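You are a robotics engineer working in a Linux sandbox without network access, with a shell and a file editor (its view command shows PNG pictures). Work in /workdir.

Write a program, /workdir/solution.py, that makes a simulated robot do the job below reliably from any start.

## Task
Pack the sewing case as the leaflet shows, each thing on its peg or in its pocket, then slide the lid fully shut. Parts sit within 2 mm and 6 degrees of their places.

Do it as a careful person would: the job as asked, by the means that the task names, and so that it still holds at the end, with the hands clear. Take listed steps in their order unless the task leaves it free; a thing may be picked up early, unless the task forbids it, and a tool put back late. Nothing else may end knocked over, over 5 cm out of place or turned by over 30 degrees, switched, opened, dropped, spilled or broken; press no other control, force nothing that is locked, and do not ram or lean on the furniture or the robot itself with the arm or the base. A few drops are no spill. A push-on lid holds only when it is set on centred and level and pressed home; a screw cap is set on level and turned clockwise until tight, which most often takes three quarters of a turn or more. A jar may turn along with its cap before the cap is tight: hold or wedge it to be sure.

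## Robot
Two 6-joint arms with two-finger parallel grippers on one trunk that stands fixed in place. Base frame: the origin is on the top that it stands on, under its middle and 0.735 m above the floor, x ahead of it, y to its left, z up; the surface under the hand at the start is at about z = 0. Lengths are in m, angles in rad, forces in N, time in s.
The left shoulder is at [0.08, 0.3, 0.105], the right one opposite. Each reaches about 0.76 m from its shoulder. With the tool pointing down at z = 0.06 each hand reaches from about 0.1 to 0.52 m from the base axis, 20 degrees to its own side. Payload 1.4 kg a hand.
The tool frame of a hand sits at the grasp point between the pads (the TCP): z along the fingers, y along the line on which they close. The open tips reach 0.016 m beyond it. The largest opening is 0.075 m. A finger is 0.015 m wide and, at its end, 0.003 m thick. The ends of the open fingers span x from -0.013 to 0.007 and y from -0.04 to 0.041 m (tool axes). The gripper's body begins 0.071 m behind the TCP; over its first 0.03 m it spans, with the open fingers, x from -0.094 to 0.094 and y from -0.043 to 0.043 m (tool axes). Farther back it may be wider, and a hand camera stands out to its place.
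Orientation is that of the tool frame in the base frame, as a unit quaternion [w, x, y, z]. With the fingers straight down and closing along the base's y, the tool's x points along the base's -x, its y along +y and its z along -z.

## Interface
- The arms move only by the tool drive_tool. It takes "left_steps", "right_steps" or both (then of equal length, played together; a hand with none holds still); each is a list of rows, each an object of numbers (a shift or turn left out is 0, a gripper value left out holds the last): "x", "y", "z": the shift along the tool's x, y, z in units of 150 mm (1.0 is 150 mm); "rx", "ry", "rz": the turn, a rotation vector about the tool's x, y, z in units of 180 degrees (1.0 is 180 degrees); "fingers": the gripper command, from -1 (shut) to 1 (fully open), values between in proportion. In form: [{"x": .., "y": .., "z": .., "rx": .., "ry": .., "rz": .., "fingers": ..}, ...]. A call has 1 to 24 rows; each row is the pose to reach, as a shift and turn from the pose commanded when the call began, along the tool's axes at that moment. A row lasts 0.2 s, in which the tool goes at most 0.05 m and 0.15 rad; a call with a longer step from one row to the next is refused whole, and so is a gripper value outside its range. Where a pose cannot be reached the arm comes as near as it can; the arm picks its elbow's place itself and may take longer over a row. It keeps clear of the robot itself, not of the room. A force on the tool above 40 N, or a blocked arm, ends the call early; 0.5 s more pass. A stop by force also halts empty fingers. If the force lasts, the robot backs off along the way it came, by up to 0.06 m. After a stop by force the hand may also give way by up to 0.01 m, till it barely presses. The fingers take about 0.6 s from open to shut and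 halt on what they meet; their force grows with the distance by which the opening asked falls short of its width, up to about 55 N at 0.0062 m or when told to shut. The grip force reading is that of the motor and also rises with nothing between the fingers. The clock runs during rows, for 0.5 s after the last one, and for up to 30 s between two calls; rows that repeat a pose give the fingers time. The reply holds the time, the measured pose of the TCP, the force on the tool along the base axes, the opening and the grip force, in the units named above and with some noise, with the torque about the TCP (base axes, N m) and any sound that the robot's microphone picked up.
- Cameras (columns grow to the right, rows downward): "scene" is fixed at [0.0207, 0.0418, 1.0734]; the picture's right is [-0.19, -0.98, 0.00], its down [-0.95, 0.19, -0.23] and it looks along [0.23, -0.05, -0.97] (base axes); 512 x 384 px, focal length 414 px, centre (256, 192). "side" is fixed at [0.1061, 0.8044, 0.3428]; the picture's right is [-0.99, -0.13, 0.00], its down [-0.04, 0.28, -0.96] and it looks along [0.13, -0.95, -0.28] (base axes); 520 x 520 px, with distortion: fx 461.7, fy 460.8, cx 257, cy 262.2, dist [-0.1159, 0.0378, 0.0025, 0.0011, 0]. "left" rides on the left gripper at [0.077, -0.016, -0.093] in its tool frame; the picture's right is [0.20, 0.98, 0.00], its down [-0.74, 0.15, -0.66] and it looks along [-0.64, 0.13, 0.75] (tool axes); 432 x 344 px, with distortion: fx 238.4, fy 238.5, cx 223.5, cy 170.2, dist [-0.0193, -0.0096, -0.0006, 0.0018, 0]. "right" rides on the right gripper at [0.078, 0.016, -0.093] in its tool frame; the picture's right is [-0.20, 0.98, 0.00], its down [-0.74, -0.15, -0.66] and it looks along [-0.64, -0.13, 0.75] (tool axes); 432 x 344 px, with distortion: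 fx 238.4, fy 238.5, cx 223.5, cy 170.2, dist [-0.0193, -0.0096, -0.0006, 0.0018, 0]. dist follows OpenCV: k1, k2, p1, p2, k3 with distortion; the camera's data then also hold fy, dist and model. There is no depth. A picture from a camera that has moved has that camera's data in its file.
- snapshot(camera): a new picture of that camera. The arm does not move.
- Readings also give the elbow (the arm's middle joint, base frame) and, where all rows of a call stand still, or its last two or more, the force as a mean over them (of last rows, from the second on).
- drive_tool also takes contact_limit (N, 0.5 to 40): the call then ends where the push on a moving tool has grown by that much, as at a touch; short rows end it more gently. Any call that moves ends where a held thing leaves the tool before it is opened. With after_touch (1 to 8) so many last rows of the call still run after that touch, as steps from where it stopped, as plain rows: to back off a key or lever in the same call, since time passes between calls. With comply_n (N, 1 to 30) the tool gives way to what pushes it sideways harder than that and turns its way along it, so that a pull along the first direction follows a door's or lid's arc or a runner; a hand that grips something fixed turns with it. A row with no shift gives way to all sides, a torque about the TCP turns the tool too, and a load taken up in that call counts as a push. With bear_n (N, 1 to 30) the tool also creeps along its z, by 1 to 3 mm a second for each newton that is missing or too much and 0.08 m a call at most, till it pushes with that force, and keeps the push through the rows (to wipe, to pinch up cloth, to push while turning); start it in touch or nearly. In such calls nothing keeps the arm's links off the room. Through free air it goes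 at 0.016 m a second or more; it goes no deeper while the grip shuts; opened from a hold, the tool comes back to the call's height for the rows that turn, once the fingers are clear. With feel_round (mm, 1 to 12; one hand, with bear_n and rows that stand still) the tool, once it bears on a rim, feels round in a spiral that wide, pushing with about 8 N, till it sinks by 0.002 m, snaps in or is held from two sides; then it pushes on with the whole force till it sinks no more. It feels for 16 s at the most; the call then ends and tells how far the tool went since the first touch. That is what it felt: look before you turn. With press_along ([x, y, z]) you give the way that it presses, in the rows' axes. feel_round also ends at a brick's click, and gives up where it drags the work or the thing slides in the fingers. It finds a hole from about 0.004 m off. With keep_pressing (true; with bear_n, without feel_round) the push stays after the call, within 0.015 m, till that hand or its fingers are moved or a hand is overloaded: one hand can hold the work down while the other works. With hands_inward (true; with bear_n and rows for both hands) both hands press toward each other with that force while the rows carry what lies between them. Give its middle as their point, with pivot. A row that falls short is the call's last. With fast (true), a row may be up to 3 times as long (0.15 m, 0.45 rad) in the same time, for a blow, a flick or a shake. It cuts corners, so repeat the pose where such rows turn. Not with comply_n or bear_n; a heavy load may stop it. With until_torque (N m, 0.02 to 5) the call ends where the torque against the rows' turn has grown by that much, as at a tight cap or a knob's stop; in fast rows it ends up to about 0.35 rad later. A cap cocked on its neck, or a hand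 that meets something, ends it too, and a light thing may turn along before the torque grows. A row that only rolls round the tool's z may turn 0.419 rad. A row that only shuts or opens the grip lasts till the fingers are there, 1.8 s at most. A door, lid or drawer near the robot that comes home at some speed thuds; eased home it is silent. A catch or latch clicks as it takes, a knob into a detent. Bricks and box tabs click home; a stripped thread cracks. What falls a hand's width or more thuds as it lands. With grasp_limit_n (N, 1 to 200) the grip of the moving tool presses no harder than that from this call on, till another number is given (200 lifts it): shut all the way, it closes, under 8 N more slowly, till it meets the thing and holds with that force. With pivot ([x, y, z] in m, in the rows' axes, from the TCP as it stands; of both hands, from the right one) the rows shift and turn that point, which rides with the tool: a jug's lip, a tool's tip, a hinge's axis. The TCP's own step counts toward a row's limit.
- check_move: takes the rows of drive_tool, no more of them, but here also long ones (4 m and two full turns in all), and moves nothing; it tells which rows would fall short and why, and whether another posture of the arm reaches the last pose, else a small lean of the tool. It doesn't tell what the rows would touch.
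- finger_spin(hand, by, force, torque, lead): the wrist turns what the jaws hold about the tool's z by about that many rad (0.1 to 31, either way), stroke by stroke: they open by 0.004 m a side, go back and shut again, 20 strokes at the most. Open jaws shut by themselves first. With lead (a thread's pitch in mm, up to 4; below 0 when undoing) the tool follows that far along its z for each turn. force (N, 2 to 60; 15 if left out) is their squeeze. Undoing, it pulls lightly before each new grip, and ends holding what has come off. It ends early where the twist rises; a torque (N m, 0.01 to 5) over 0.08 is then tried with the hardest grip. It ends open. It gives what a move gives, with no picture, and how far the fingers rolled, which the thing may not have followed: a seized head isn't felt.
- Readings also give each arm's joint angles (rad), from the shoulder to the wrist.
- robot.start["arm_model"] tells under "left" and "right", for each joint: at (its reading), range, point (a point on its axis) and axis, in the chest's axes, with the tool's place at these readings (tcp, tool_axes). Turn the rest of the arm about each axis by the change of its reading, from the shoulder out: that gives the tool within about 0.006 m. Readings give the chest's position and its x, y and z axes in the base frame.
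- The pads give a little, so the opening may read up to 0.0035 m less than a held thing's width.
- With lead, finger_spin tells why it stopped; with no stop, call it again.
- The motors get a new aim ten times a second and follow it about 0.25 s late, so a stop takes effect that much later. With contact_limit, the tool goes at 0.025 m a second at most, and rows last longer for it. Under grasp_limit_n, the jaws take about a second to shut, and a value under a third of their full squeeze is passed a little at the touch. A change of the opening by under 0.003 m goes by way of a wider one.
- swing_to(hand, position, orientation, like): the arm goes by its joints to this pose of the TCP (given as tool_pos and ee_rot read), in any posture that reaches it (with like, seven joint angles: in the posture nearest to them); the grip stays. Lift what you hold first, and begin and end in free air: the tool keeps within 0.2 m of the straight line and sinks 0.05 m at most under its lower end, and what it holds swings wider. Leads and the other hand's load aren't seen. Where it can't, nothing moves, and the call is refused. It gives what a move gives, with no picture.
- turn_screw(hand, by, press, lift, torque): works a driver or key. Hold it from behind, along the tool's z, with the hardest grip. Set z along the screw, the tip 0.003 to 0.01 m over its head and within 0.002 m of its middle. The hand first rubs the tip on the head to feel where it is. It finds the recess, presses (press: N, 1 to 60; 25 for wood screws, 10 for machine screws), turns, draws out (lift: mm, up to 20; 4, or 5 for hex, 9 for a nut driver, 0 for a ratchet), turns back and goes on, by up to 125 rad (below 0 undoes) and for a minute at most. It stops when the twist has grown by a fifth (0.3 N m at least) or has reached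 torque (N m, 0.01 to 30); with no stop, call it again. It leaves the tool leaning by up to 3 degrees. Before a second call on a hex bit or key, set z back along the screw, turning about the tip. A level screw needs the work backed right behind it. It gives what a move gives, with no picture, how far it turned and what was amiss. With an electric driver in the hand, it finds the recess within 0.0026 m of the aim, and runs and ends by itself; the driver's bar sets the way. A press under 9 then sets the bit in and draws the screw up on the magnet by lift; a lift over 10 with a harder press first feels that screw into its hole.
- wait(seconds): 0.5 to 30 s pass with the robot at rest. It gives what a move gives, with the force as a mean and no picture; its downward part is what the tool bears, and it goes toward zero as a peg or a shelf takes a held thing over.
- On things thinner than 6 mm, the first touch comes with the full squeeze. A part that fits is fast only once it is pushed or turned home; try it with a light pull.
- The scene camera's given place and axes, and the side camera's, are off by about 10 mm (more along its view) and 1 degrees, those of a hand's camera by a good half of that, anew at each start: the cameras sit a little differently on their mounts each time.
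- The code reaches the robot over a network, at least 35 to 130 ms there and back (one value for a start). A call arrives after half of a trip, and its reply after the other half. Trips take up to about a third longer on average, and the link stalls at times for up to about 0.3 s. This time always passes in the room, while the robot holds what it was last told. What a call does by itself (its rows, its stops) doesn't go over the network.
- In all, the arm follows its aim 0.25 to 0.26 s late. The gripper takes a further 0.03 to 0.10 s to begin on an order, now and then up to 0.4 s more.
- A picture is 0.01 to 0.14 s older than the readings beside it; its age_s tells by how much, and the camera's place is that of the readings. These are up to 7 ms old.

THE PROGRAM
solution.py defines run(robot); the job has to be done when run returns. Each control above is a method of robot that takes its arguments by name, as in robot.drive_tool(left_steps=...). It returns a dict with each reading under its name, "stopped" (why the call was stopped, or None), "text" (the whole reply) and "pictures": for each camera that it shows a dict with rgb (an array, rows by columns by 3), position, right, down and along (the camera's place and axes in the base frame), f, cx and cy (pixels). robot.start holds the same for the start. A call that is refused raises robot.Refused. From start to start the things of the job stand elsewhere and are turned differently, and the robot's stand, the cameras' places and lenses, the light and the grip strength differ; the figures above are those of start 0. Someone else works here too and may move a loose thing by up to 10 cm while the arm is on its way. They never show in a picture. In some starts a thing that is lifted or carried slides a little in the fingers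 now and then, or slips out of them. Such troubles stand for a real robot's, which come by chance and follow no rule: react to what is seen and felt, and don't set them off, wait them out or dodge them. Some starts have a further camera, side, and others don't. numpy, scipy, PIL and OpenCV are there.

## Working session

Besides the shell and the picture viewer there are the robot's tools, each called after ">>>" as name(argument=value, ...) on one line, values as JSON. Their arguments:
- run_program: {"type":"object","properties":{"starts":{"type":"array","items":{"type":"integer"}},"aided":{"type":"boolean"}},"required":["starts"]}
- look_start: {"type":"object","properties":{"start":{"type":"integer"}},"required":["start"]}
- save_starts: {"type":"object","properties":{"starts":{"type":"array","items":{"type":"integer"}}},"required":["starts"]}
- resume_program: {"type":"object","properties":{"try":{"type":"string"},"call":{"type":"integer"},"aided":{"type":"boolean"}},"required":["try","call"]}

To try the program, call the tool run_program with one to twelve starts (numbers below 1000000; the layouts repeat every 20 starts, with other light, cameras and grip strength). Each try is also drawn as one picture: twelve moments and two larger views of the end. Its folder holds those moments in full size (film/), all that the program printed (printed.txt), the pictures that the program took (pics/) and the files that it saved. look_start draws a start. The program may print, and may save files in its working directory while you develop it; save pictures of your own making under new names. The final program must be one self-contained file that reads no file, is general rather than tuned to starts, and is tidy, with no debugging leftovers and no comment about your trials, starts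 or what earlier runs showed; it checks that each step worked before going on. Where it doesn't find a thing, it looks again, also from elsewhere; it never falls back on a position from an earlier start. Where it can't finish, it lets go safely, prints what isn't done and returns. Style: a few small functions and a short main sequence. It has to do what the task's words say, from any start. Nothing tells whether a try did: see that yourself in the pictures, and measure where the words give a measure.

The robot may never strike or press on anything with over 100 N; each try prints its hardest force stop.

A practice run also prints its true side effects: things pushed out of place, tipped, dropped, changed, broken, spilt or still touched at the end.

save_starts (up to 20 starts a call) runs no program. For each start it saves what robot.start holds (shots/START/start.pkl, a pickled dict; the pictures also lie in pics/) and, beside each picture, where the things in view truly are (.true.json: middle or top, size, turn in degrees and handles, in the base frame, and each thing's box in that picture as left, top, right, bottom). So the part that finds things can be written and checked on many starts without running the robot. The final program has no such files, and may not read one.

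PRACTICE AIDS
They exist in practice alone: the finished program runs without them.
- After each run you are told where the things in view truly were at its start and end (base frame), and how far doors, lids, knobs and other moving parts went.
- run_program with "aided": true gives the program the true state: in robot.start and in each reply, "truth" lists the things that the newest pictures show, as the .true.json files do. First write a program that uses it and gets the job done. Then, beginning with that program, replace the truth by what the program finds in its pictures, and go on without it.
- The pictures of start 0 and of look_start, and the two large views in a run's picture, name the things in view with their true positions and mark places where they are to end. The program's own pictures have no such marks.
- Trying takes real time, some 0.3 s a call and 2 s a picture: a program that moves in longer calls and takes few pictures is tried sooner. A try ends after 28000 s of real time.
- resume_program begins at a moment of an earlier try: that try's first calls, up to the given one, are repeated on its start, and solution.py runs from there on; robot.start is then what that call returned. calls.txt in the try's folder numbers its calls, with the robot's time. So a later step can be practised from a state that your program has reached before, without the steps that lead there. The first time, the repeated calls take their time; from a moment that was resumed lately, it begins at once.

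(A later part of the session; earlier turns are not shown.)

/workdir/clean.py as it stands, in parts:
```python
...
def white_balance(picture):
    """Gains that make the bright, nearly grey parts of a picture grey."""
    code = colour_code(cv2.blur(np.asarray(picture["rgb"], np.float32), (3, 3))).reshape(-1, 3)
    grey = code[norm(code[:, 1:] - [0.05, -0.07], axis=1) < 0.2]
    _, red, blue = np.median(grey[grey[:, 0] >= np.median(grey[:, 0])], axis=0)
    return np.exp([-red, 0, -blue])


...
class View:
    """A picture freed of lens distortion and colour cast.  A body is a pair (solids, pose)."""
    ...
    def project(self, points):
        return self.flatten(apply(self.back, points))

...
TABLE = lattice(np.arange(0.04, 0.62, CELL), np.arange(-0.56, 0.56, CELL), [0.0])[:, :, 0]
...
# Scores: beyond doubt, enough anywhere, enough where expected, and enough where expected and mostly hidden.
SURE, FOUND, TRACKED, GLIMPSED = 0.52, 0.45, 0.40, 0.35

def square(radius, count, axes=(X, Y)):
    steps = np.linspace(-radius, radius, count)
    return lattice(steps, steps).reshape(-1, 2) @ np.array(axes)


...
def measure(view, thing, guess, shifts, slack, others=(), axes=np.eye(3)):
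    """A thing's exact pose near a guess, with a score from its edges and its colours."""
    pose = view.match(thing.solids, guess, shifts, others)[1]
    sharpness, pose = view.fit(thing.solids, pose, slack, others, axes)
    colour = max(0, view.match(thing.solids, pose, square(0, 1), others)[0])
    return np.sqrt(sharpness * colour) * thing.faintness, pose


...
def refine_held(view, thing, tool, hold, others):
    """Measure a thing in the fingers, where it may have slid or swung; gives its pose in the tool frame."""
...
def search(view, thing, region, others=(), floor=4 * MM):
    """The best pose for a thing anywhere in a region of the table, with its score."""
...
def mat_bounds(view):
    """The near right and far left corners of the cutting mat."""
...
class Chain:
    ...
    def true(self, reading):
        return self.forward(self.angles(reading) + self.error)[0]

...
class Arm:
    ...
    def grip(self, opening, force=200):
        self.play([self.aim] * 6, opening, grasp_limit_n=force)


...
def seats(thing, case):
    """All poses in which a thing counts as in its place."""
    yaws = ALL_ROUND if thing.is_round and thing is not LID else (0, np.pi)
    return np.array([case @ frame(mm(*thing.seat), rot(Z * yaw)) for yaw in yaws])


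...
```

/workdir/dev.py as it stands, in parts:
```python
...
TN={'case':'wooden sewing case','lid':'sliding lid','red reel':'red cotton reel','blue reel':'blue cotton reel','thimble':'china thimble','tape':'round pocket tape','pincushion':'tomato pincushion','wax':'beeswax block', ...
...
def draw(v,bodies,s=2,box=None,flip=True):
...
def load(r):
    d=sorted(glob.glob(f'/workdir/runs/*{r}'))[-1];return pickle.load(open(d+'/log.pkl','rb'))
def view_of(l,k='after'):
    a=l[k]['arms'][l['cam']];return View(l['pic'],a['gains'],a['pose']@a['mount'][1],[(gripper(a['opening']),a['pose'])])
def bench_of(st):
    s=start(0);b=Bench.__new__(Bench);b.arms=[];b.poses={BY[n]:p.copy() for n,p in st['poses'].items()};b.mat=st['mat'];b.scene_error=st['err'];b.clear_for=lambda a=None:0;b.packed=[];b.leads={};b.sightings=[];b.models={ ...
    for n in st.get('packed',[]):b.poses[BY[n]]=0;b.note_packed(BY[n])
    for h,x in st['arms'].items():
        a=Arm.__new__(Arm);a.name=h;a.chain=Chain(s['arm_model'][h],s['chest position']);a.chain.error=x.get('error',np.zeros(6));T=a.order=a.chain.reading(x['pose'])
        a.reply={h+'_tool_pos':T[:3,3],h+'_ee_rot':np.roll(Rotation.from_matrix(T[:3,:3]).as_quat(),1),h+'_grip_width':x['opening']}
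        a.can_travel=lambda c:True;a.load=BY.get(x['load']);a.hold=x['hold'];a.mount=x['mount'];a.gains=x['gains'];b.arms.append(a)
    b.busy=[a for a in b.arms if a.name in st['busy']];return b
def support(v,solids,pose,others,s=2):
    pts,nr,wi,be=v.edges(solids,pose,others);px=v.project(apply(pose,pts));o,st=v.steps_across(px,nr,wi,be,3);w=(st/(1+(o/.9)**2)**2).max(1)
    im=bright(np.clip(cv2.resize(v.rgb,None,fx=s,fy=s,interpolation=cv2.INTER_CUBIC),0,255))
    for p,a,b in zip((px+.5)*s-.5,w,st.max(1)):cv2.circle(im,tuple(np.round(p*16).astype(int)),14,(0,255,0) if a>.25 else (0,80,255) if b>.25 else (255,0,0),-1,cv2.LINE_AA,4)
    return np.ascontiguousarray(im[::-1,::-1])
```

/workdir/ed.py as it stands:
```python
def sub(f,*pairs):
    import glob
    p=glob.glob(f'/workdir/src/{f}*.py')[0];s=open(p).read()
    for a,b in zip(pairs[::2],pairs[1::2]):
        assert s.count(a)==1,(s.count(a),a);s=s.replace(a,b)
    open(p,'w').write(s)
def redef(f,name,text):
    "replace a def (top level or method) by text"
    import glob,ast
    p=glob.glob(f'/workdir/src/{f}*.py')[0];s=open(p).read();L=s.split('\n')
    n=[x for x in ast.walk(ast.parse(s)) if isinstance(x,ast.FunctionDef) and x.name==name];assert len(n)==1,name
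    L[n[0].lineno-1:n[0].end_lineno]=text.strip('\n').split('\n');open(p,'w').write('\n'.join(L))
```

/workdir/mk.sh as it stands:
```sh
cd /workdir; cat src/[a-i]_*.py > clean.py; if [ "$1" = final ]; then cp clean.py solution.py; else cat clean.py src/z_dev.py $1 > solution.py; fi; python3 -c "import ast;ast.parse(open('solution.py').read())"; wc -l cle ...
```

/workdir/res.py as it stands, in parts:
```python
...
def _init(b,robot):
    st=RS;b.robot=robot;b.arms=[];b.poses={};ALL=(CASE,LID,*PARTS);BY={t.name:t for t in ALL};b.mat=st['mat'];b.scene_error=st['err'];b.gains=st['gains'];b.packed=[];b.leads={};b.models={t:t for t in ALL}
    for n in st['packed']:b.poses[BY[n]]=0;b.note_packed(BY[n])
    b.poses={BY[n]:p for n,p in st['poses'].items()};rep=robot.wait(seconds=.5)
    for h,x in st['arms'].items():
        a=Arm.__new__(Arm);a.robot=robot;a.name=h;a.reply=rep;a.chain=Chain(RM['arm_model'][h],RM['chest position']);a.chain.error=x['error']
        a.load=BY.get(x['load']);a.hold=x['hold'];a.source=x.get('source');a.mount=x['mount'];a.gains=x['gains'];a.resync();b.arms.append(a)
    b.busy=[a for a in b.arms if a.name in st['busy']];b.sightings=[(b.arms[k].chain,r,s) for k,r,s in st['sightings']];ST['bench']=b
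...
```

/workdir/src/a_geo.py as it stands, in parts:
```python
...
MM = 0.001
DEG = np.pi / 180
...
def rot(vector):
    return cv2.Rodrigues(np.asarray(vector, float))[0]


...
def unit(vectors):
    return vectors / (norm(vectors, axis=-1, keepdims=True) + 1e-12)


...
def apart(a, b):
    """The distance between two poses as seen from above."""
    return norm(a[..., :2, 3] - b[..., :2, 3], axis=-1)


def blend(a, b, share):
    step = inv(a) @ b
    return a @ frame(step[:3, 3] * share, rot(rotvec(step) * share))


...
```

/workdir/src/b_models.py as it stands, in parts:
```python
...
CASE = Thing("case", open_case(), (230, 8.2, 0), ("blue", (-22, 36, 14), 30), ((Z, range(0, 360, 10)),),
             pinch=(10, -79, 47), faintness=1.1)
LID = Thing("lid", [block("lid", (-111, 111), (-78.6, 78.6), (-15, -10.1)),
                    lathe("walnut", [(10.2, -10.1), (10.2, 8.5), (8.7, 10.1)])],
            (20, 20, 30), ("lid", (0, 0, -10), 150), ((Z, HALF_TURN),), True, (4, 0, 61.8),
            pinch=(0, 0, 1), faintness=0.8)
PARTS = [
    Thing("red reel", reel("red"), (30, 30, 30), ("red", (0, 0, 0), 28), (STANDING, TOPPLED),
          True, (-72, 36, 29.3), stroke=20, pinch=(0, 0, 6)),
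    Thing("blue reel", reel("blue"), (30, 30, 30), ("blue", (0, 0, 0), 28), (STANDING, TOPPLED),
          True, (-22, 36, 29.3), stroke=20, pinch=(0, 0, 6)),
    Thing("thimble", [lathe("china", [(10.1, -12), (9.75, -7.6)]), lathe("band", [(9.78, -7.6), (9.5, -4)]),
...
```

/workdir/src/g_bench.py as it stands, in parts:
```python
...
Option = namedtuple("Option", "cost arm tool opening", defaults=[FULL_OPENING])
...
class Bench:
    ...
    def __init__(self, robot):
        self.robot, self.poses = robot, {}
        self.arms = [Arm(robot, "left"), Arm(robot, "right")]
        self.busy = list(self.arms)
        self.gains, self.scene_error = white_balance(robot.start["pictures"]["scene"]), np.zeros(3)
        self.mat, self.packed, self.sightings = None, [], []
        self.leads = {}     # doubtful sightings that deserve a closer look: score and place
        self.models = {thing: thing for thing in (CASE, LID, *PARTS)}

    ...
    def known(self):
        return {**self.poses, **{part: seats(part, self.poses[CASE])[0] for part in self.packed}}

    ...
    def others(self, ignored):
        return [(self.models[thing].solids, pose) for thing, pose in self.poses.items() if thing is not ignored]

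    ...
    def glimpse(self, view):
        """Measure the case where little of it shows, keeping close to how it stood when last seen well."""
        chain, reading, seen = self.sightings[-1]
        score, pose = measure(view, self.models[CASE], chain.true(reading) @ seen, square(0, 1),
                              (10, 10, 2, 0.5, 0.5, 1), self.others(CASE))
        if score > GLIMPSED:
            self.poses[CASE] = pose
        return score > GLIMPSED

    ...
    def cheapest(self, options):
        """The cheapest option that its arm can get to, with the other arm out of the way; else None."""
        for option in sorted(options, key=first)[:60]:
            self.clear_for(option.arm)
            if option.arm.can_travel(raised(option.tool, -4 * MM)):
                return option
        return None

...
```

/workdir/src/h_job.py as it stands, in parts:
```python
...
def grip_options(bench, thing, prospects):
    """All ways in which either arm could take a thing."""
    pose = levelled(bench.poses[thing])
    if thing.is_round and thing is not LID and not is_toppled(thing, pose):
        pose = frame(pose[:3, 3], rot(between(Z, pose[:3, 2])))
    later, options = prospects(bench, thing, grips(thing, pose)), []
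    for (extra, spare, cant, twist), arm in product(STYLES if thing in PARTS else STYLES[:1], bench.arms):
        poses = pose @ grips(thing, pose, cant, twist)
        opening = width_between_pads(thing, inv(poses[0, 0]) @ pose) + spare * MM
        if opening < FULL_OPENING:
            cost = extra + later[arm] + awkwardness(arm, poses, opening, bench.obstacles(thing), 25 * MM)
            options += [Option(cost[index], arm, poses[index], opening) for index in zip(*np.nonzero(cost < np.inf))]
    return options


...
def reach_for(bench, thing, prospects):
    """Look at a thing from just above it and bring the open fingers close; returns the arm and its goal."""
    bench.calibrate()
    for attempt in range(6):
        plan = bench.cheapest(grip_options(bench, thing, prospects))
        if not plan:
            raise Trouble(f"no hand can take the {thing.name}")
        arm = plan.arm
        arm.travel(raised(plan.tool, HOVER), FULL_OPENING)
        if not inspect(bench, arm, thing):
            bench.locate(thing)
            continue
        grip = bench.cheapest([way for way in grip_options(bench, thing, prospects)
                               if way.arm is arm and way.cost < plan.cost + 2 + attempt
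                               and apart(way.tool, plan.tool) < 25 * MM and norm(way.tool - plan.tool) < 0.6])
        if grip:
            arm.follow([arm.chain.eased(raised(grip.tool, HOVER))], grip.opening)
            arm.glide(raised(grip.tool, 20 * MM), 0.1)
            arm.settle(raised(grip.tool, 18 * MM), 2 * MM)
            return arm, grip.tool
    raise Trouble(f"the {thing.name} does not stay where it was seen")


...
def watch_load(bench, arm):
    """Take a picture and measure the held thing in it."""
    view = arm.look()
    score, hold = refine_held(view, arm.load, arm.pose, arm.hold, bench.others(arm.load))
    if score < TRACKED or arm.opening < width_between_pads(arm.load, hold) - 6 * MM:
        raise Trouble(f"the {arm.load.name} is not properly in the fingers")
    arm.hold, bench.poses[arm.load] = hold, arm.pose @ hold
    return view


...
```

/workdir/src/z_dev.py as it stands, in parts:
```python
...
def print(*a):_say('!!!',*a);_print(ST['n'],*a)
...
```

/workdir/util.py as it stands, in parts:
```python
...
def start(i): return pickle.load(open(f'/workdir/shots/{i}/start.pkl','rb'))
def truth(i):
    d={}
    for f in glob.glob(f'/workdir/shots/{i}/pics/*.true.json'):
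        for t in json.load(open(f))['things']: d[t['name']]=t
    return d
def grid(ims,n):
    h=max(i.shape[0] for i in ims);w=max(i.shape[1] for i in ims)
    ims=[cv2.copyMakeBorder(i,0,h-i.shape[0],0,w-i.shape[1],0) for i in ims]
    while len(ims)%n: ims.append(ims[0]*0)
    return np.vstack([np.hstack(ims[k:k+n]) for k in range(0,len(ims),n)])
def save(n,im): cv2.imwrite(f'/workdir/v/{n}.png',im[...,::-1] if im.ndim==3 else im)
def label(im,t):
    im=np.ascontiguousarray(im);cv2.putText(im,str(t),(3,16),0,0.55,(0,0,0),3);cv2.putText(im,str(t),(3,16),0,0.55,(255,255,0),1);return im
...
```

View /workdir/v/a.png

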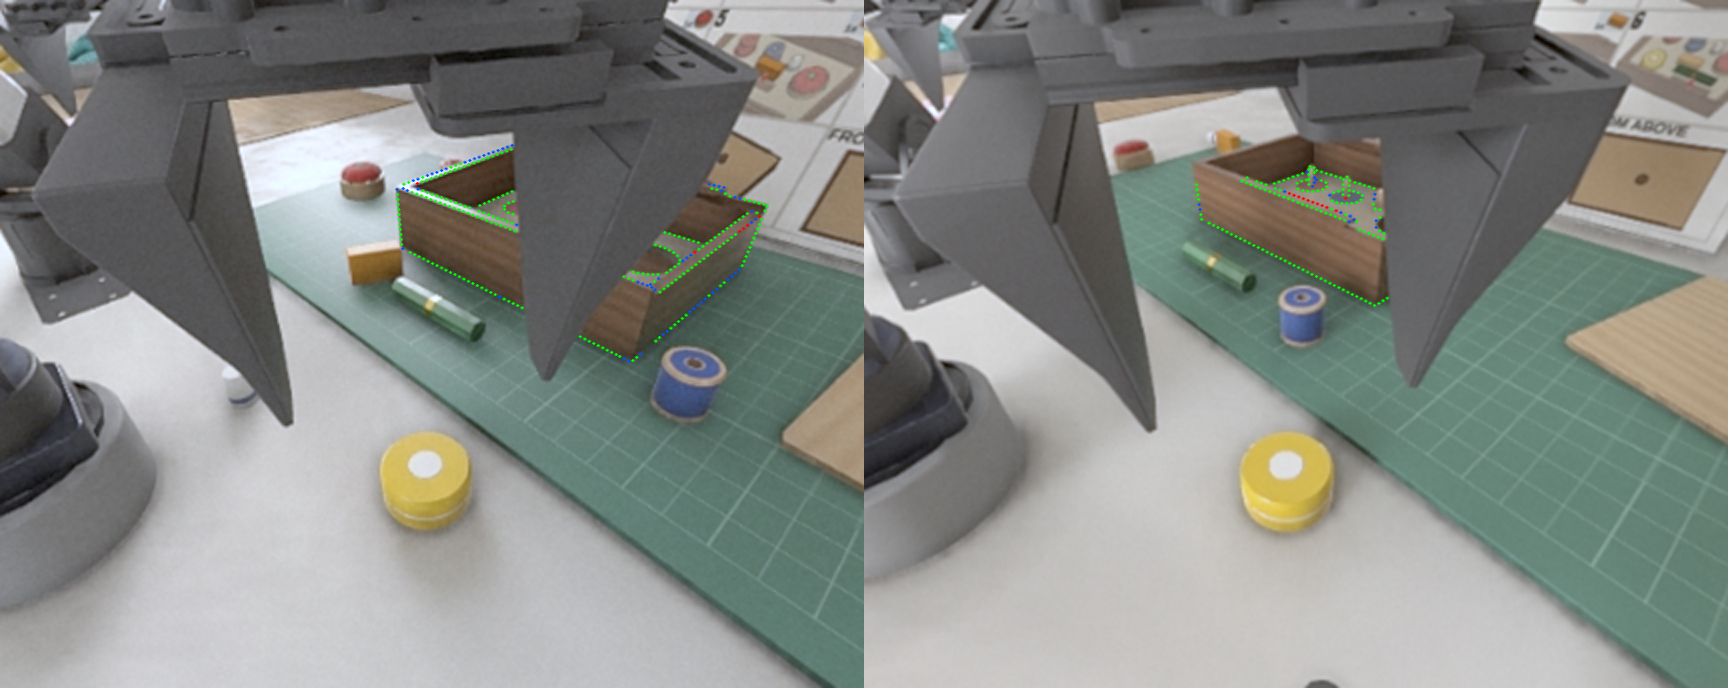

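```bash
cd /workdir && export OMP_NUM_THREADS=1; cat > t.py <<'E'
from ed import *
sub('d_','0.40, 0.35','0.40, 0.30')
sub('g_','''        score, pose = measure(view, self.models[CASE], chain.true(reading) @ seen, square(0, 1),
                              (10, 10, 2, 0.5, 0.5, 1), self.others(CASE))
''','''        guess = chain.true(reading) @ seen
        guess[:2, 3] = self.poses[CASE][:2, 3]
        score, pose = measure(view, self.models[CASE], guess, square(0, 1), (10, 10, 2, 0.5, 0.5, 1), self.others(CASE))
''','''        self.mat, self.packed, self.sightings = None, [], []''','''        self.mat, self.packed, self.sightings, self.used_grips = None, [], [], []''')
sub('a_','''def blend(''','''def alike(a, b):
    """Whether two tool poses are about the same grip."""
    return (apart(a, b) < 25 * MM) & (norm(a - b, axis=(-2, -1)) < 0.6)


def blend(''')
sub('h_','''    if score < TRACKED or arm.opening''','''    if score < (GLIMPSED if arm.load is LID else TRACKED) or arm.opening''',
'''        grip = bench.cheapest([way for way in grip_options(bench, thing, prospects)
                               if way.arm is arm and way.cost < plan.cost + 2 + attempt
                               and apart(way.tool, plan.tool) < 25 * MM and norm(way.tool - plan.tool) < 0.6])
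        if grip:
''','''        grip = bench.cheapest([way for way in grip_options(bench, thing, prospects)
                               if way.arm is arm and way.cost < plan.cost + 2 + attempt and alike(way.tool, plan.tool)])
        if grip:
            bench.used_grips.append(grip.tool)
''','''            options += [Option(cost[index]''','''            cost += sum(1.5 * alike(poses, used) for used in bench.used_grips)
            options += [Option(cost[index]''','''"""All ways in which either arm could take a thing."""''','''"""All ways in which either arm could take a thing; those used before cost more."""''')
E
python3 t.py; sed -i 's/b.sightings=\[\];b.models/b.sightings=[];b.used_grips=[];b.models/' dev.py; sed -i 's/b.leads={};b.models/b.leads={};b.used_grips=[];b.models/' res.py; sh mk.sh; python3 bm.py 2>&1 | tail -15
```

```text
1584 clean.py
```

```bash
cd /workdir && export OMP_NUM_THREADS=1; cat > sb.py <<'E'
# scene-camera case search on saved starts
from dev import *
from multiprocessing import Pool
def job(k):
    s=start(k);p=s['pictures']['scene'];v=View(p,white_balance(p));m=mat_bounds(v);sc,T=search(v,CASE,TABLE[...,0]<m[1][0]+.03)
    t=truth(k)[TN['case']] if isinstance(truth(k),dict) else [x for x in truth(k) if x['name']==TN['case']][0]
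    return '%d:%.2f/%d'%(k,sc,norm(T[:2,3]-t['centre'][:2])*1000 if sc else -1)
with Pool(2) as p:print(*p.map(job,range(40)))
E
python3 sb.py
```

```text
0:0.60/33 1:0.58/35 2:0.59/11 3:0.68/3 4:0.67/13 5:0.54/41 6:0.60/7 7:0.71/5 8:0.61/24 9:0.62/35 10:0.70/29 11:0.65/20 12:0.69/19 13:0.56/17 14:0.52/39 15:0.67/17 16:0.64/27 17:0.67/13 18:0.68/11 19:0.70/11 20:0.63/25 21:0.74/23 22:0.69/13 23:0.63/35 24:0.69/10 25:0.71/14 26:0.72/15 27:0.60/22 28:0.72/15 29:0.67/7 30:0.65/33 31:0.66/24 32:0.66/9 33:0.53/14 34:0.54/20 35:0.71/16 36:0.71/18 37:0.69/12 38:0.65/8 39:0.74/15
```

>>> run_program(starts=[41,42,43,44,46,50], aided=true)

```text
start 41: the program ran to its end; ended at 452 s after 293 calls; force stops 0; side effects: none; picture: runs/023_start41/film.png
truly, at the start (base frame, m): wooden sewing case middle [0.367, 0.05, 0.035], turned -91.0 degrees; red cotton reel middle [0.407, 0.458, 0.015], turned 166.0 degrees; blue cotton reel middle [0.183, -0.036, 0.021], turned 90.0 degrees; china thimble middle [0.238, 0.223, 0.018], turned -64.0 degrees; tomato pincushion middle [0.195, 0.155, 0.023], turned 146.0 degrees; round pocket tape middle [0.224, -0.126, 0.017], turned -85.0 degrees; beeswax block middle [0.347, 0.324, 0.02], turned -7.0 degrees; green needle case middle [0.232, 0.061, 0.014], turned 178.0 degrees; sliding lid middle [0.38, -0.284, 0.019], turned -71.0 degrees; sewing case project board middle [0.337, 0.02, 0.003], turned -91.0 degrees; sewing case leaflet middle [0.631, 0.016, 0.133], turned -89.0 degrees
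truly, at the end (base frame, m): wooden sewing case middle [0.367, 0.05, 0.035], turned -91.0 degrees; red cotton reel middle [0.404, 0.121, 0.035], turned 44.0 degrees; blue cotton reel middle [0.403, 0.071, 0.035], turned 164.0 degrees; china thimble middle [0.406, 0.029, 0.032], turned -82.0 degrees; tomato pincushion middle [0.388, -0.012, 0.029], turned 161.0 degrees; round pocket tape middle [0.34, 0.114, 0.023], turned -158.0 degrees; beeswax block middle [0.361, 0.05, 0.026], turned -90.0 degrees; green needle case middle [0.32, 0.014, 0.022], turned -163.0 degrees; sliding lid middle [0.367, 0.046, 0.066], turned -91.0 degrees; sewing case project board middle [0.337, 0.02, 0.003], turned -91.0 degrees
268 Trying again: the lid is not seen shut

start 42: the program ran to its end; ended at 481 s after 301 calls; force stops 0; side effects: none; picture: runs/023_start42/film.png
truly, at the start (base frame, m): wooden sewing case middle [0.385, -0.08, 0.035], turned -90.0 degrees; red cotton reel middle [0.479, 0.122, 0.021], turned -94.0 degrees; blue cotton reel middle [0.196, -0.075, 0.021], turned 92.0 degrees; china thimble middle [0.346, 0.188, 0.018], turned -61.0 degrees; tomato pincushion middle [0.152, 0.074, 0.017], turned 115.0 degrees; round pocket tape middle [0.246, -0.44, 0.017], turned 93.0 degrees; beeswax block middle [0.407, 0.252, 0.018], turned 129.0 degrees; green needle case middle [0.25, -0.07, 0.014], turned 180.0 degrees; sliding lid middle [0.415, -0.338, 0.019], turned -90.0 degrees; sewing case project board middle [0.355, -0.11, 0.003], turned -90.0 degrees; sewing case leaflet middle [0.637, -0.157, 0.133], turned -90.0 degrees; winder project board middle [0.259, -0.11, -0.228], turned -90.0 degrees; folded pink t-shirt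 middle [0.247, 0.695, 0.031], turned -89.0 degrees; folded pink t-shirt middle [0.25, 0.699, 0.01], turned -91.0 degrees
truly, at the end (base frame, m): wooden sewing case middle [0.44, -0.025, 0.035], turned -90.0 degrees; red cotton reel middle [0.476, 0.047, 0.035], turned 40.0 degrees; blue cotton reel middle [0.476, -0.003, 0.035], turned 47.0 degrees; china thimble middle [0.479, -0.045, 0.032], turned -24.0 degrees; tomato pincushion middle [0.462, -0.087, 0.029], turned 112.0 degrees; round pocket tape middle [0.412, 0.039, 0.023], turned -162.0 degrees; beeswax block middle [0.434, -0.025, 0.026], turned 90.0 degrees; green needle case middle [0.394, -0.061, 0.022], turned 0.0 degrees; sliding lid middle [0.441, -0.029, 0.066], turned -90.0 degrees; folded pink t-shirt middle [0.247, 0.695, 0.031], turned -89.0 degrees; folded pink t-shirt middle [0.25, 0.699, 0.01], turned -91.0 degrees; sewing case project board middle [0.355, -0.11, 0.003], turned -90.0 degrees; black lower mast middle [0.189, -0.402, -0.314], turned -90.0 degrees; silver upper mast middle [0.189, -0.348, -0.312], turned -90.0 degrees

start 43: the program ran to its end; ended at 504 s after 336 calls; force stops 0; side effects: none; picture: runs/023_start43/film.png
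truly, at the start (base frame, m): wooden sewing case middle [0.385, -0.03, 0.035], turned -90.0 degrees; red cotton reel middle [0.41, 0.378, 0.015], turned 102.0 degrees; blue cotton reel middle [0.198, -0.389, 0.021], turned 9.0 degrees; china thimble middle [0.288, 0.278, 0.018], turned -141.0 degrees; tomato pincushion middle [0.479, 0.284, 0.023], turned -104.0 degrees; round pocket tape middle [0.117, -0.044, 0.011], turned -107.0 degrees; beeswax block middle [0.221, 0.17, 0.02], turned -37.0 degrees; green needle case middle [0.25, -0.02, 0.014], turned -175.0 degrees; sliding lid middle [0.4, -0.312, 0.019], turned 94.0 degrees; sewing case project board middle [0.355, -0.06, 0.003], turned -90.0 degrees; sewing case leaflet middle [0.631, -0.016, 0.133], turned -89.0 degrees
truly, at the end (base frame, m): wooden sewing case middle [0.385, -0.03, 0.035], turned -90.0 degrees; red cotton reel middle [0.421, 0.042, 0.035], turned -1.0 degrees; blue cotton reel middle [0.421, -0.008, 0.035], turned -16.0 degrees; china thimble middle [0.424, -0.05, 0.032], turned -112.0 degrees; tomato pincushion middle [0.407, -0.092, 0.029], turned -178.0 degrees; round pocket tape middle [0.357, 0.034, 0.023], turned -74.0 degrees; beeswax block middle [0.379, -0.03, 0.026], turned -89.0 degrees; green needle case middle [0.339, -0.066, 0.022], turned -162.0 degrees; sliding lid middle [0.385, -0.034, 0.066], turned 90.0 degrees; folded pink t-shirt middle [0.247, 0.745, 0.031], turned -89.0 degrees; folded pink t-shirt middle [0.25, 0.749, 0.01], turned -91.0 degrees; sewing case project board middle [0.355, -0.06, 0.003], turned -90.0 degrees

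start 44: the program ran to its end; ended at 446 s after 273 calls; force stops 0; side effects: none; picture: runs/023_start44/film.png
truly, at the start (base frame, m): wooden sewing case middle [0.335, 0.12, 0.035], turned -90.0 degrees; red cotton reel middle [0.282, 0.416, 0.021], turned 138.0 degrees; blue cotton reel middle [0.155, -0.047, 0.021], turned 178.0 degrees; china thimble middle [0.157, 0.039, 0.018], turned 176.0 degrees; tomato pincushion middle [0.185, 0.383, 0.023], turned 18.0 degrees; round pocket tape middle [0.2, -0.164, 0.017], turned 111.0 degrees; beeswax block middle [0.184, 0.457, 0.014], turned -9.0 degrees; green needle case middle [0.2, 0.13, 0.014], turned -177.0 degrees; sliding lid middle [0.365, -0.138, 0.019], turned -90.0 degrees; sewing case project board middle [0.305, 0.09, 0.003], turned -90.0 degrees; sewing case leaflet middle [0.585, 0.077, 0.133], turned -90.0 degrees
truly, at the end (base frame, m): wooden sewing case middle [0.335, 0.12, 0.035], turned -90.0 degrees; red cotton reel middle [0.371, 0.192, 0.035], turned 19.0 degrees; blue cotton reel middle [0.371, 0.142, 0.035], turned -107.0 degrees; china thimble middle [0.375, 0.099, 0.032], turned -111.0 degrees; tomato pincushion middle [0.357, 0.058, 0.029], turned -143.0 degrees; round pocket tape middle [0.307, 0.184, 0.023], turned 128.0 degrees; beeswax block middle [0.329, 0.12, 0.026], turned -90.0 degrees; green needle case middle [0.289, 0.084, 0.022], turned 0.0 degrees; sliding lid middle [0.335, 0.116, 0.066], turned -90.0 degrees; sewing case project board middle [0.305, 0.09, 0.003], turned -90.0 degrees

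start 46: the program ran to its end; ended at 471 s after 307 calls; force stops 0; side effects: none; picture: runs/023_start46/film.png
truly, at the start (base frame, m): wooden sewing case middle [0.375, 0.052, 0.035], turned -92.0 degrees; red cotton reel middle [0.473, 0.442, 0.015], turned 175.0 degrees; blue cotton reel middle [0.244, -0.052, 0.021], turned -50.0 degrees; china thimble middle [0.343, 0.332, 0.018], turned 178.0 degrees; tomato pincushion middle [0.206, 0.21, 0.023], turned 145.0 degrees; round pocket tape middle [0.211, -0.29, 0.017], turned -162.0 degrees; beeswax block middle [0.44, 0.353, 0.02], turned 85.0 degrees; green needle case middle [0.241, 0.068, 0.014], turned 174.0 degrees; sliding lid middle [0.382, -0.291, 0.019], turned 176.0 degrees; sewing case project board middle [0.344, 0.024, 0.003], turned -92.0 degrees; sewing case leaflet middle [0.637, 0.008, 0.133], turned -90.0 degrees
truly, at the end (base frame, m): wooden sewing case middle [0.375, 0.053, 0.035], turned -92.0 degrees; red cotton reel middle [0.414, 0.123, 0.035], turned 69.0 degrees; blue cotton reel middle [0.412, 0.073, 0.035], turned 83.0 degrees; china thimble middle [0.414, 0.031, 0.032], turned 175.0 degrees; tomato pincushion middle [0.394, -0.01, 0.029], turned 143.0 degrees; round pocket tape middle [0.35, 0.118, 0.023], turned 135.0 degrees; beeswax block middle [0.369, 0.053, 0.026], turned -92.0 degrees; green needle case middle [0.328, 0.019, 0.022], turned -165.0 degrees; sliding lid middle [0.375, 0.049, 0.066], turned 88.0 degrees; sewing case project board middle [0.344, 0.024, 0.003], turned -92.0 degrees
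284 Trying again: the lid is not seen shut

start 50: the program ran to its end; ended at 506 s after 332 calls; force stops 0; side effects: none; picture: runs/023_start50/film.png
truly, at the start (base frame, m): wooden sewing case middle [0.39, -0.015, 0.035], turned 0.0 degrees; red cotton reel middle [0.345, 0.291, 0.021], turned -156.0 degrees; blue cotton reel middle [0.2, -0.048, 0.021], turned -91.0 degrees; china thimble middle [0.345, 0.111, 0.018], turned 79.0 degrees; tomato pincushion middle [0.212, 0.185, 0.023], turned 128.0 degrees; round pocket tape middle [0.251, -0.237, 0.017], turned 61.0 degrees; beeswax block middle [0.122, 0.039, 0.014], turned -118.0 degrees; green needle case middle [0.25, 0.03, 0.014], turned 159.0 degrees; sliding lid middle [0.398, -0.298, 0.019], turned 105.0 degrees; sewing case project board middle [0.355, -0.01, 0.003], turned -90.0 degrees; sewing case leaflet middle [0.637, -0.059, 0.133], turned -88.0 degrees
truly, at the end (base frame, m): wooden sewing case middle [0.386, -0.018, 0.035], turned -86.0 degrees; red cotton reel middle [0.416, 0.056, 0.035], turned 84.0 degrees; blue cotton reel middle [0.42, 0.007, 0.035], turned -155.0 degrees; china thimble middle [0.427, -0.035, 0.032], turned 9.0 degrees; tomato pincushion middle [0.412, -0.078, 0.029], turned -17.0 degrees; round pocket tape middle [0.353, 0.044, 0.023], turned -59.0 degrees; beeswax block middle [0.38, -0.018, 0.026], turned 93.0 degrees; green needle case middle [0.343, -0.056, 0.025], turned 93.0 degrees; sliding lid middle [0.387, -0.022, 0.066], turned 94.0 degrees; sewing case project board middle [0.355, -0.01, 0.003], turned -90.0 degrees
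120 Trying again: the right arm stopped: stopped in row 9 (right hand): the held thing left the tool; the commanded pose is now the measured one
```

```bash
cd /workdir && ls runs/023_start50; awk '/===== needle/{p=1} /===== lid/{p=0} p' runs/023_start50/trace.txt; grep -h "is_shut" runs/023_*/trace.txt; grep -h seated runs/023_*/trace.txt | sort -k3,4 | cut -c13-80
```

```text
calls.txt
film
film.png
log.pkl
pics
printed.txt
solution.py
trace.txt
222 ===== needle case cpu 55
222 cal [ 0.9 -0.7  1.  -1.6 -1.4 -0.8] [-1.2  0.8 -0.5  2.8  0.4 -0.5] [383.4 -19.6   6.3] h-1 t0.4
223  grip right [246.7  33.3  25. ] h-91 t13.0 open 25 cost 12.0
225 pic 37 right
225   track case True 0.57 [384.5 -19.7   7.8] h-1 t0.3
225   spot needle case True 0.67 [245.   27.9  15.2] h89 t7.4
226  grip right [240.8  27.8  27. ] h-91 t20.4 open 25 cost 7.8
229    settle 1 [-0.8 -0.1 -0.1]
230  took needle case w 16.4 [-0.1 -0.  12.7] axis [-0.1 -0. ]
232 pic 38 right
232   held 0.65 [ 0.8  0.7 10.8] axis [-2.2 -0.4]
232   track case True 0.58 [385.4 -20.7   5.3] h-1 t0.2
238 pic 39 right
238   held 0.65 [-3.   0.3 15.1] axis [1.1 0.3]
238   track case False 0.52 [385.4 -20.7   5.3] h-1 t0.2
238   track case True 0.52 [385.  -21.2   5.8] h-1 t0.4
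240 pic 40 right
240   held 0.67 [-3.2  0.1 15.4] axis [ 0.8 -0. ]
240   track case True 0.54 [384.3 -22.2   4.8] h-1 t0.2
241     at [-1.1 -0.3  4.7] F [1.3, -0.1, 1.0]
242     at [-1.9 -1.7  6.2] F [-2.7, -1.7, -0.4]
243     at [0.4 0.6 5.8] F [1.8, 0.6, -0.1]
244     at [-1.2 -0.2  6.8] F [5.1, 3.4, 0.9]
245     at [-0.5  0.3  8.8] F [0.3, 0.1, 0.3]
246     at [-1.2 -0.3  6.5] F [-3.3, -2.6, -1.3]
247     at [-0.2 -1.1  7.7] F [5.4, 4.5, 0.5]
248     at [-1.  -0.3  5.4] F [3.4, 1.5, 1.7]
249     at [ 0.4 -0.3  6.7] F [6.7, 3.6, 1.2]
249    settle 9 [ 0.4 -0.3 -1.3]
250     at [0.6 0.5 2.1] F [1.3, 0.0, 1.5]
251     at [ 1.3  0.4 -0.6] F [5.2, 2.7, 7.1]
251  lower_in True
256 pic 41 right
256   track case True 0.56 [385.3 -21.2   5.7] h-1 t0.2
256   seated needle case True 0.69 [-0.2  0.1  0.2] h-0 t5.5
268  is_shut False 0.41 0.49 [-0.7 -0.1 -0.2] felt gap 0.0
292  is_shut True 0.61 0.66 [ 0.4 -0.1 -0.1] felt gap -0.0
300  is_shut True 0.54 0.54 [-0.1  0.   0.3] felt gap 0.0
335  is_shut True 0.67 0.68 [-0.  -0.1  0.1] felt gap 0.0
272  is_shut True 0.66 0.61 [ 0.6 -0.  -0. ] felt gap 0.0
284  is_shut False 0.39 0.62 [-0.5  0.5  0. ] felt gap 0.0
306  is_shut True 0.60 0.63 [ 0.4 -0.  -0.1] felt gap 0.0
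331  is_shut True 0.66 0.66 [-0.  -0.   0.2] felt gap 0.0
 blue reel True 0.70 [ 0.3  0.5 -1.3] h0 t0.6
 blue reel True 0.66 [-0.   0.6 -0.9] h0 t0.2
 blue reel True 0.68 [-0.2  0.6 -1.1] h-0 t1.3
 blue reel True 0.70 [-0.2  0.5 -0.9] h0 t0.3
 blue reel True 0.68 [ 0.3  0.4 -1. ] h-0 t1.0
 blue reel True 0.73 [ 0.   0.5 -1. ] h-0 t0.5
 needle case True 0.62 [0.  0.1 1. ] h0 t0.2
 needle case True 0.79 [-0.1  0.2  0.3] h0 t0.7
 needle case True 0.61 [-0.1  0.4 -0.1] h0 t1.1
 needle case True 0.69 [-0.2  0.1  0.2] h-0 t5.5
 needle case True 0.57 [ 0.1 -0.2  0.6] h0 t4.1
 needle case True 0.64 [0.  0.1 0.4] h0 t0.2
 pincushion False 0.54 [-0.1 -0.   2.4] h-0 t2.0
 pincushion False 0.64 [0.5 0.2 2.1] h-0 t2.1
 pincushion False 0.54 [-0.2 -0.1  2. ] h0 t1.4
 pincushion True 0.60 [-0.3 -0.3  1.3] h-0 t4.0
 pincushion True 0.61 [ 0.2 -0.2  0.7] h-0 t1.3
 pincushion True 0.58 [-0.1 -0.   1. ] h0 t4.2
 pincushion True 0.56 [0.7 0.1 1.4] h-0 t5.6
 pincushion True 0.61 [ 0.3 -0.3  1.7] h0 t0.6
 pincushion True 0.62 [-0.2 -0.3  1.5] h0 t1.0
 red reel True 0.51 [ 0.3  0.1 -1.2] h0 t4.5
 red reel True 0.62 [ 0.4  0.3 -1.1] h-0 t1.3
 red reel True 0.63 [ 0.6  0.2 -1. ] h-0 t0.9
 red reel True 0.62 [ 0.3 -0.  -1.3] h0 t2.6
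 red reel True 0.62 [-0.  -0.1 -1.5] h0 t3.2
 red reel True 0.56 [ 0.2  0.3 -1.1] h0 t2.7
 tape True 0.73 [ 0.   0.5 -1. ] h0 t1.7
 tape True 0.75 [-0.2 -0.2 -0.3] h-0 t1.3
 tape True 0.74 [ 0.2  0.3 -0.7] h-0 t2.0
 tape True 0.71 [-0.1 -0.2  0. ] h0 t1.0
 tape True 0.66 [ 0.4  0.3 -1.8] h-0 t2.0
 tape True 0.74 [ 0.3  0.1 -1.3] h-0 t1.9
 thimble True 0.61 [ 0.2 -0.6  0.3] h-0 t0.5
 thimble True 0.93 [0.5 0.3 0.6] h0 t1.9
 thimble True 0.93 [0.6 0.1 0.1] h-0 t0.7
 thimble True 0.94 [ 0.2  0.1 -0.6] h0 t0.7
 thimble True 0.77 [ 0.1 -0.6  0.2] h0 t0.7
 thimble True 0.79 [ 0.4  0.2 -0.3] h0 t0.5
 wax True 0.91 [-0.   0.1 -0.6] h1 t0.7
 wax True 0.89 [ 0.   0.3 -0.1] h0 t1.2
 wax True 0.90 [ 0.   0.1 -0.8] h1 t0.9
 wax True 0.90 [ 0.  -0.2 -0.4] h-1 t1.5
 wax True 0.90 [ 0.1  0.2 -0. ] h1 t1.1
 wax True 0.72 [0.1 0.  0.1] h1 t1.8
```

```bash
cd /workdir && export OMP_NUM_THREADS=1; cat > t.py <<'E'
from dev import *
L=load('023_start50')['log']
for i in range(36,len(L)):
    x=L[i]['truth'].get(TN['needle case']);print(i,L[i]['why'][-1],x['centre'],x['yaw'],x['tilt'])
print(x)
for r in ['023_start41','023_start42','023_start43','023_start44','023_start46']:
    x=load(r)['log'][-1]['truth'][TN['needle case']];print(r,x['centre'],x['yaw'],x['tilt'])
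ims=[]
t=BY['needle case']
for i in (37,38,39,40,41,42):
    l=L[i];v=view_of(l);b=bench_of(l['after']);p=b.known()[t] if i<41 else seats(t,b.poses[CASE])[0]
    ims.append(label(draw(v,[(t.solids,p)],3,520),str(i)))
save('a',grid(ims,3))
E
python3 t.py
```

```text
36 pack [0.25, 0.03, 0.014] 159.0 90
37 inspect [0.25, 0.03, 0.014] 159.0 90
38 watch_load [0.425, -0.062, 0.104] 82.0 94
39 watch_load [0.428, -0.061, 0.031] 85.0 92
40 watch_load [0.423, -0.061, 0.041] 93.0 89
41 pack [0.424, -0.06, 0.025] 116.0 86
42 inspect [0.424, -0.06, 0.025] 116.0 86
43 look_at [0.343, -0.056, 0.025] 93.0 86
44 inspect [0.343, -0.056, 0.025] 93.0 86
45 watch_load [0.343, -0.056, 0.025] 93.0 86
46 watch_load [0.343, -0.056, 0.025] 93.0 86
47 watch_load [0.343, -0.056, 0.025] 93.0 86
48 watch_load [0.343, -0.056, 0.025] 93.0 86
49 watch_load [0.343, -0.056, 0.025] 93.0 86
50 watch_load [0.343, -0.056, 0.025] 93.0 86
51 inspect [0.343, -0.056, 0.025] 93.0 86
52 look_at [0.343, -0.056, 0.025] 93.0 86
{'name': 'green needle case', 'centre': [0.343, -0.056, 0.025], 'size': [0.016, 0.016, 0.084], 'yaw': 93.0, 'tilt': 86, 'foot_top_z': [0.014, 0.036]}
023_start41 [0.32, 0.014, 0.022] -163.0 90
023_start42 [0.394, -0.061, 0.022] 0.0 90
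023_start43 [0.339, -0.066, 0.022] -162.0 90
023_start44 [0.289, 0.084, 0.022] 0.0 90
023_start46 [0.328, 0.019, 0.022] -165.0 90
```

View /workdir/v/a.png

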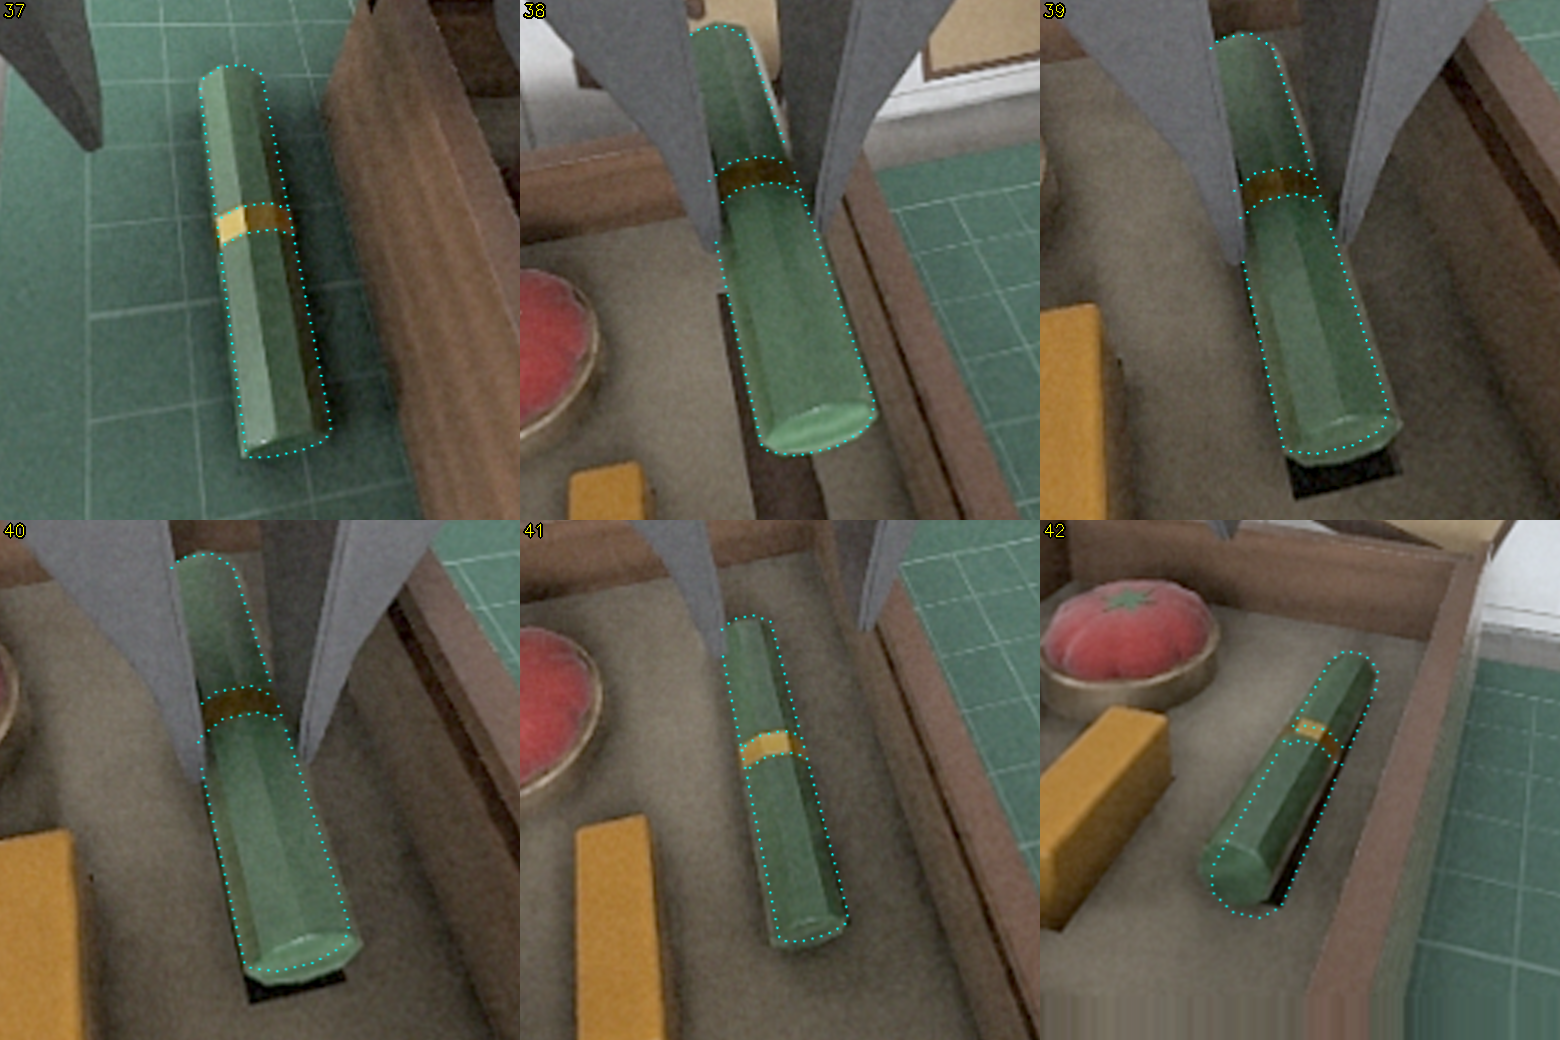

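```bash
cd /workdir && export OMP_NUM_THREADS=1; cat > hb.py <<'E'
# held-part benchmark: part-in-case error against truth (mm)
from dev import *
from multiprocessing import Pool
np.set_printoptions(precision=1,suppress=True,linewidth=200)
def job(r):
  out=[];hold=None;last=None
  for i,l in enumerate(load(r)['log']):
    if l['cam']=='scene' or not l['truth']:continue
    a=l['after']['arms'][l['cam']];n=a['load']
    if n!=last:hold=l['before']['arms'][l['cam']]['hold']
    last=n
    if not n or BY[n] not in PARTS or os.environ.get('T','') not in n:continue
    t=BY[n];b=bench_of(l['after']);v=view_of(l);s,hold=refine_held(v,t,a['pose'],hold,b.others(t))
    if 'watch_load_and_case' not in l['why']:continue
    c=l['truth'][TN['case']];d=l['truth'][TN[n]];b.poses[t]=a['pose']@hold
    T=measure(v,b.models[CASE],b.poses[CASE],square(0,1),(9,9,5,3,3,5),b.others(CASE))[1]
    tr=rot(Z*c['yaw']*DEG).T@(np.array(d['centre'])-c['centre'])*1000+[0,0,29]
    e=(inv(T)@b.poses[t])[:3,3]*1000-tr;ray=T[:3,:3].T@unit((b.poses[t]-v.pose)[:3,3])
    out.append((n,r.split('start')[1],i,s,e@ray,norm(e-ray*(e@ray)),e[2]))
  return out
with Pool(2) as p:R=sum(p.map(job,sys.argv[1:],1),[])
for t in PARTS:
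    Q=[r for r in R if r[0]==t.name]
    if Q:
        A=np.array([q[3:] for q in Q]);Q.sort(key=lambda q:-abs(q[4]-np.median(A[:,1])))
        print('%-11s'%t.name,len(Q),'score %.2f min %.2f'%(np.median(A[:,0]),A[:,0].min()),'ray %.1f sd %.1f  perp %.1f z %.1f'%(np.median(A[:,1]),A[:,1].std(),np.median(A[:,2]),np.median(A[:,3])),*['%s:%d=%.1f'%(q[1],q[2],q[4]) for q in Q[:6]])
E
echo "021_start9 021_start19 021_start10 022_start39 022_start17 022_start14 022_start5 023_start41 023_start42 023_start43 023_start44 023_start46 023_start50" > R1; time python3 hb.py $(cat R1)
```

```text
red reel    26 score 0.69 min 0.61 ray 0.9 sd 0.4  perp 0.4 z -0.7 41:11=1.8 41:10=1.8 14:11=0.3 10:9=0.3 46:13=0.4 9:8=1.4
blue reel   26 score 0.66 min 0.55 ray 0.2 sd 0.5  perp 0.5 z -0.4 19:14=-1.0 39:14=-0.6 50:14=1.0 5:14=1.0 42:16=-0.4 9:13=-0.4
thimble     27 score 0.77 min 0.59 ray 1.3 sd 0.7  perp 0.4 z -0.8 42:21=-0.5 5:18=2.6 41:19=-0.0 5:17=2.5 43:23=2.4 50:17=2.2
tape        27 score 0.67 min 0.58 ray 0.3 sd 1.2  perp 0.5 z 0.0 46:26=6.0 42:25=-1.0 19:23=-0.8 10:22=-0.7 39:23=-0.6 41:22=0.9
pincushion  31 score 0.66 min 0.54 ray -0.9 sd 0.6  perp 1.2 z 1.3 50:31=0.3 43:34=-1.9 10:26=0.0 17:27=0.0 43:37=-1.8 44:29=-1.8
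wax         30 score 0.80 min 0.71 ray 0.4 sd 1.2  perp 0.6 z -0.4 9:31=4.7 42:35=2.4 17:31=2.4 42:34=2.1 43:41=2.0 19:32=-1.0
needle case 31 score 0.69 min 0.53 ray -0.9 sd 3.7  perp 0.8 z 0.4 17:37=12.1 17:36=9.6 10:33=6.7 10:34=6.1 50:40=5.4 50:39=4.1
real	0m29.944s
user	0m57.656s
sys	0m0.418s
```

```bash
cd /workdir && export OMP_NUM_THREADS=1; cat > hv.py <<'E'
from dev import *
ims=[]
for a in sys.argv[1:]:
    r,i=a.split(':');l=load(r)['log'][int(i)];x=l['after']['arms'][l['cam']];t=BY[x['load']];v=view_of(l);b=bench_of(l['after'])
    h0=l['before']['arms'][l['cam']]['hold'];s,h=refine_held(v,t,x['pose'],h0,b.others(t));p=x['pose']@h
    print(a,'%.2f'%s,(h0[:3,3]*1000).round(1),(h[:3,3]*1000).round(1))
    im=support(v,t.solids,p,b.others(t),3);u=(v.size-1-v.project(p[:3,3])+.5)*3+[0,60]
    ims.append(label(cv2.getRectSubPix(im,(480,520),tuple(map(float,u))),a[9:]))
save('a',grid(ims,3))
E
python3 hv.py 022_start17:36 022_start17:37 021_start10:33 021_start9:31 023_start46:26 023_start42:35
```

```text
022_start17:36 0.69 [8.1 0.1 8.2] [ 0.8  0.5 17.7]
022_start17:37 0.68 [ 1.   0.5 17.5] [-1.   0.  19.8]
021_start10:33 0.61 [ 0.4  0.  17.2] [ 0.7  0.3 15.1]
021_start9:31 0.71 [ 1.6  0.  14.5] [-0.1  0.7 18.4]
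023_start46:26 0.70 [-2.2 -0.3 13.8] [-6.2 -0.7 17.7]
023_start42:35 0.86 [-2.7  0.1 13.4] [-2.8  0.1 13.5]
```

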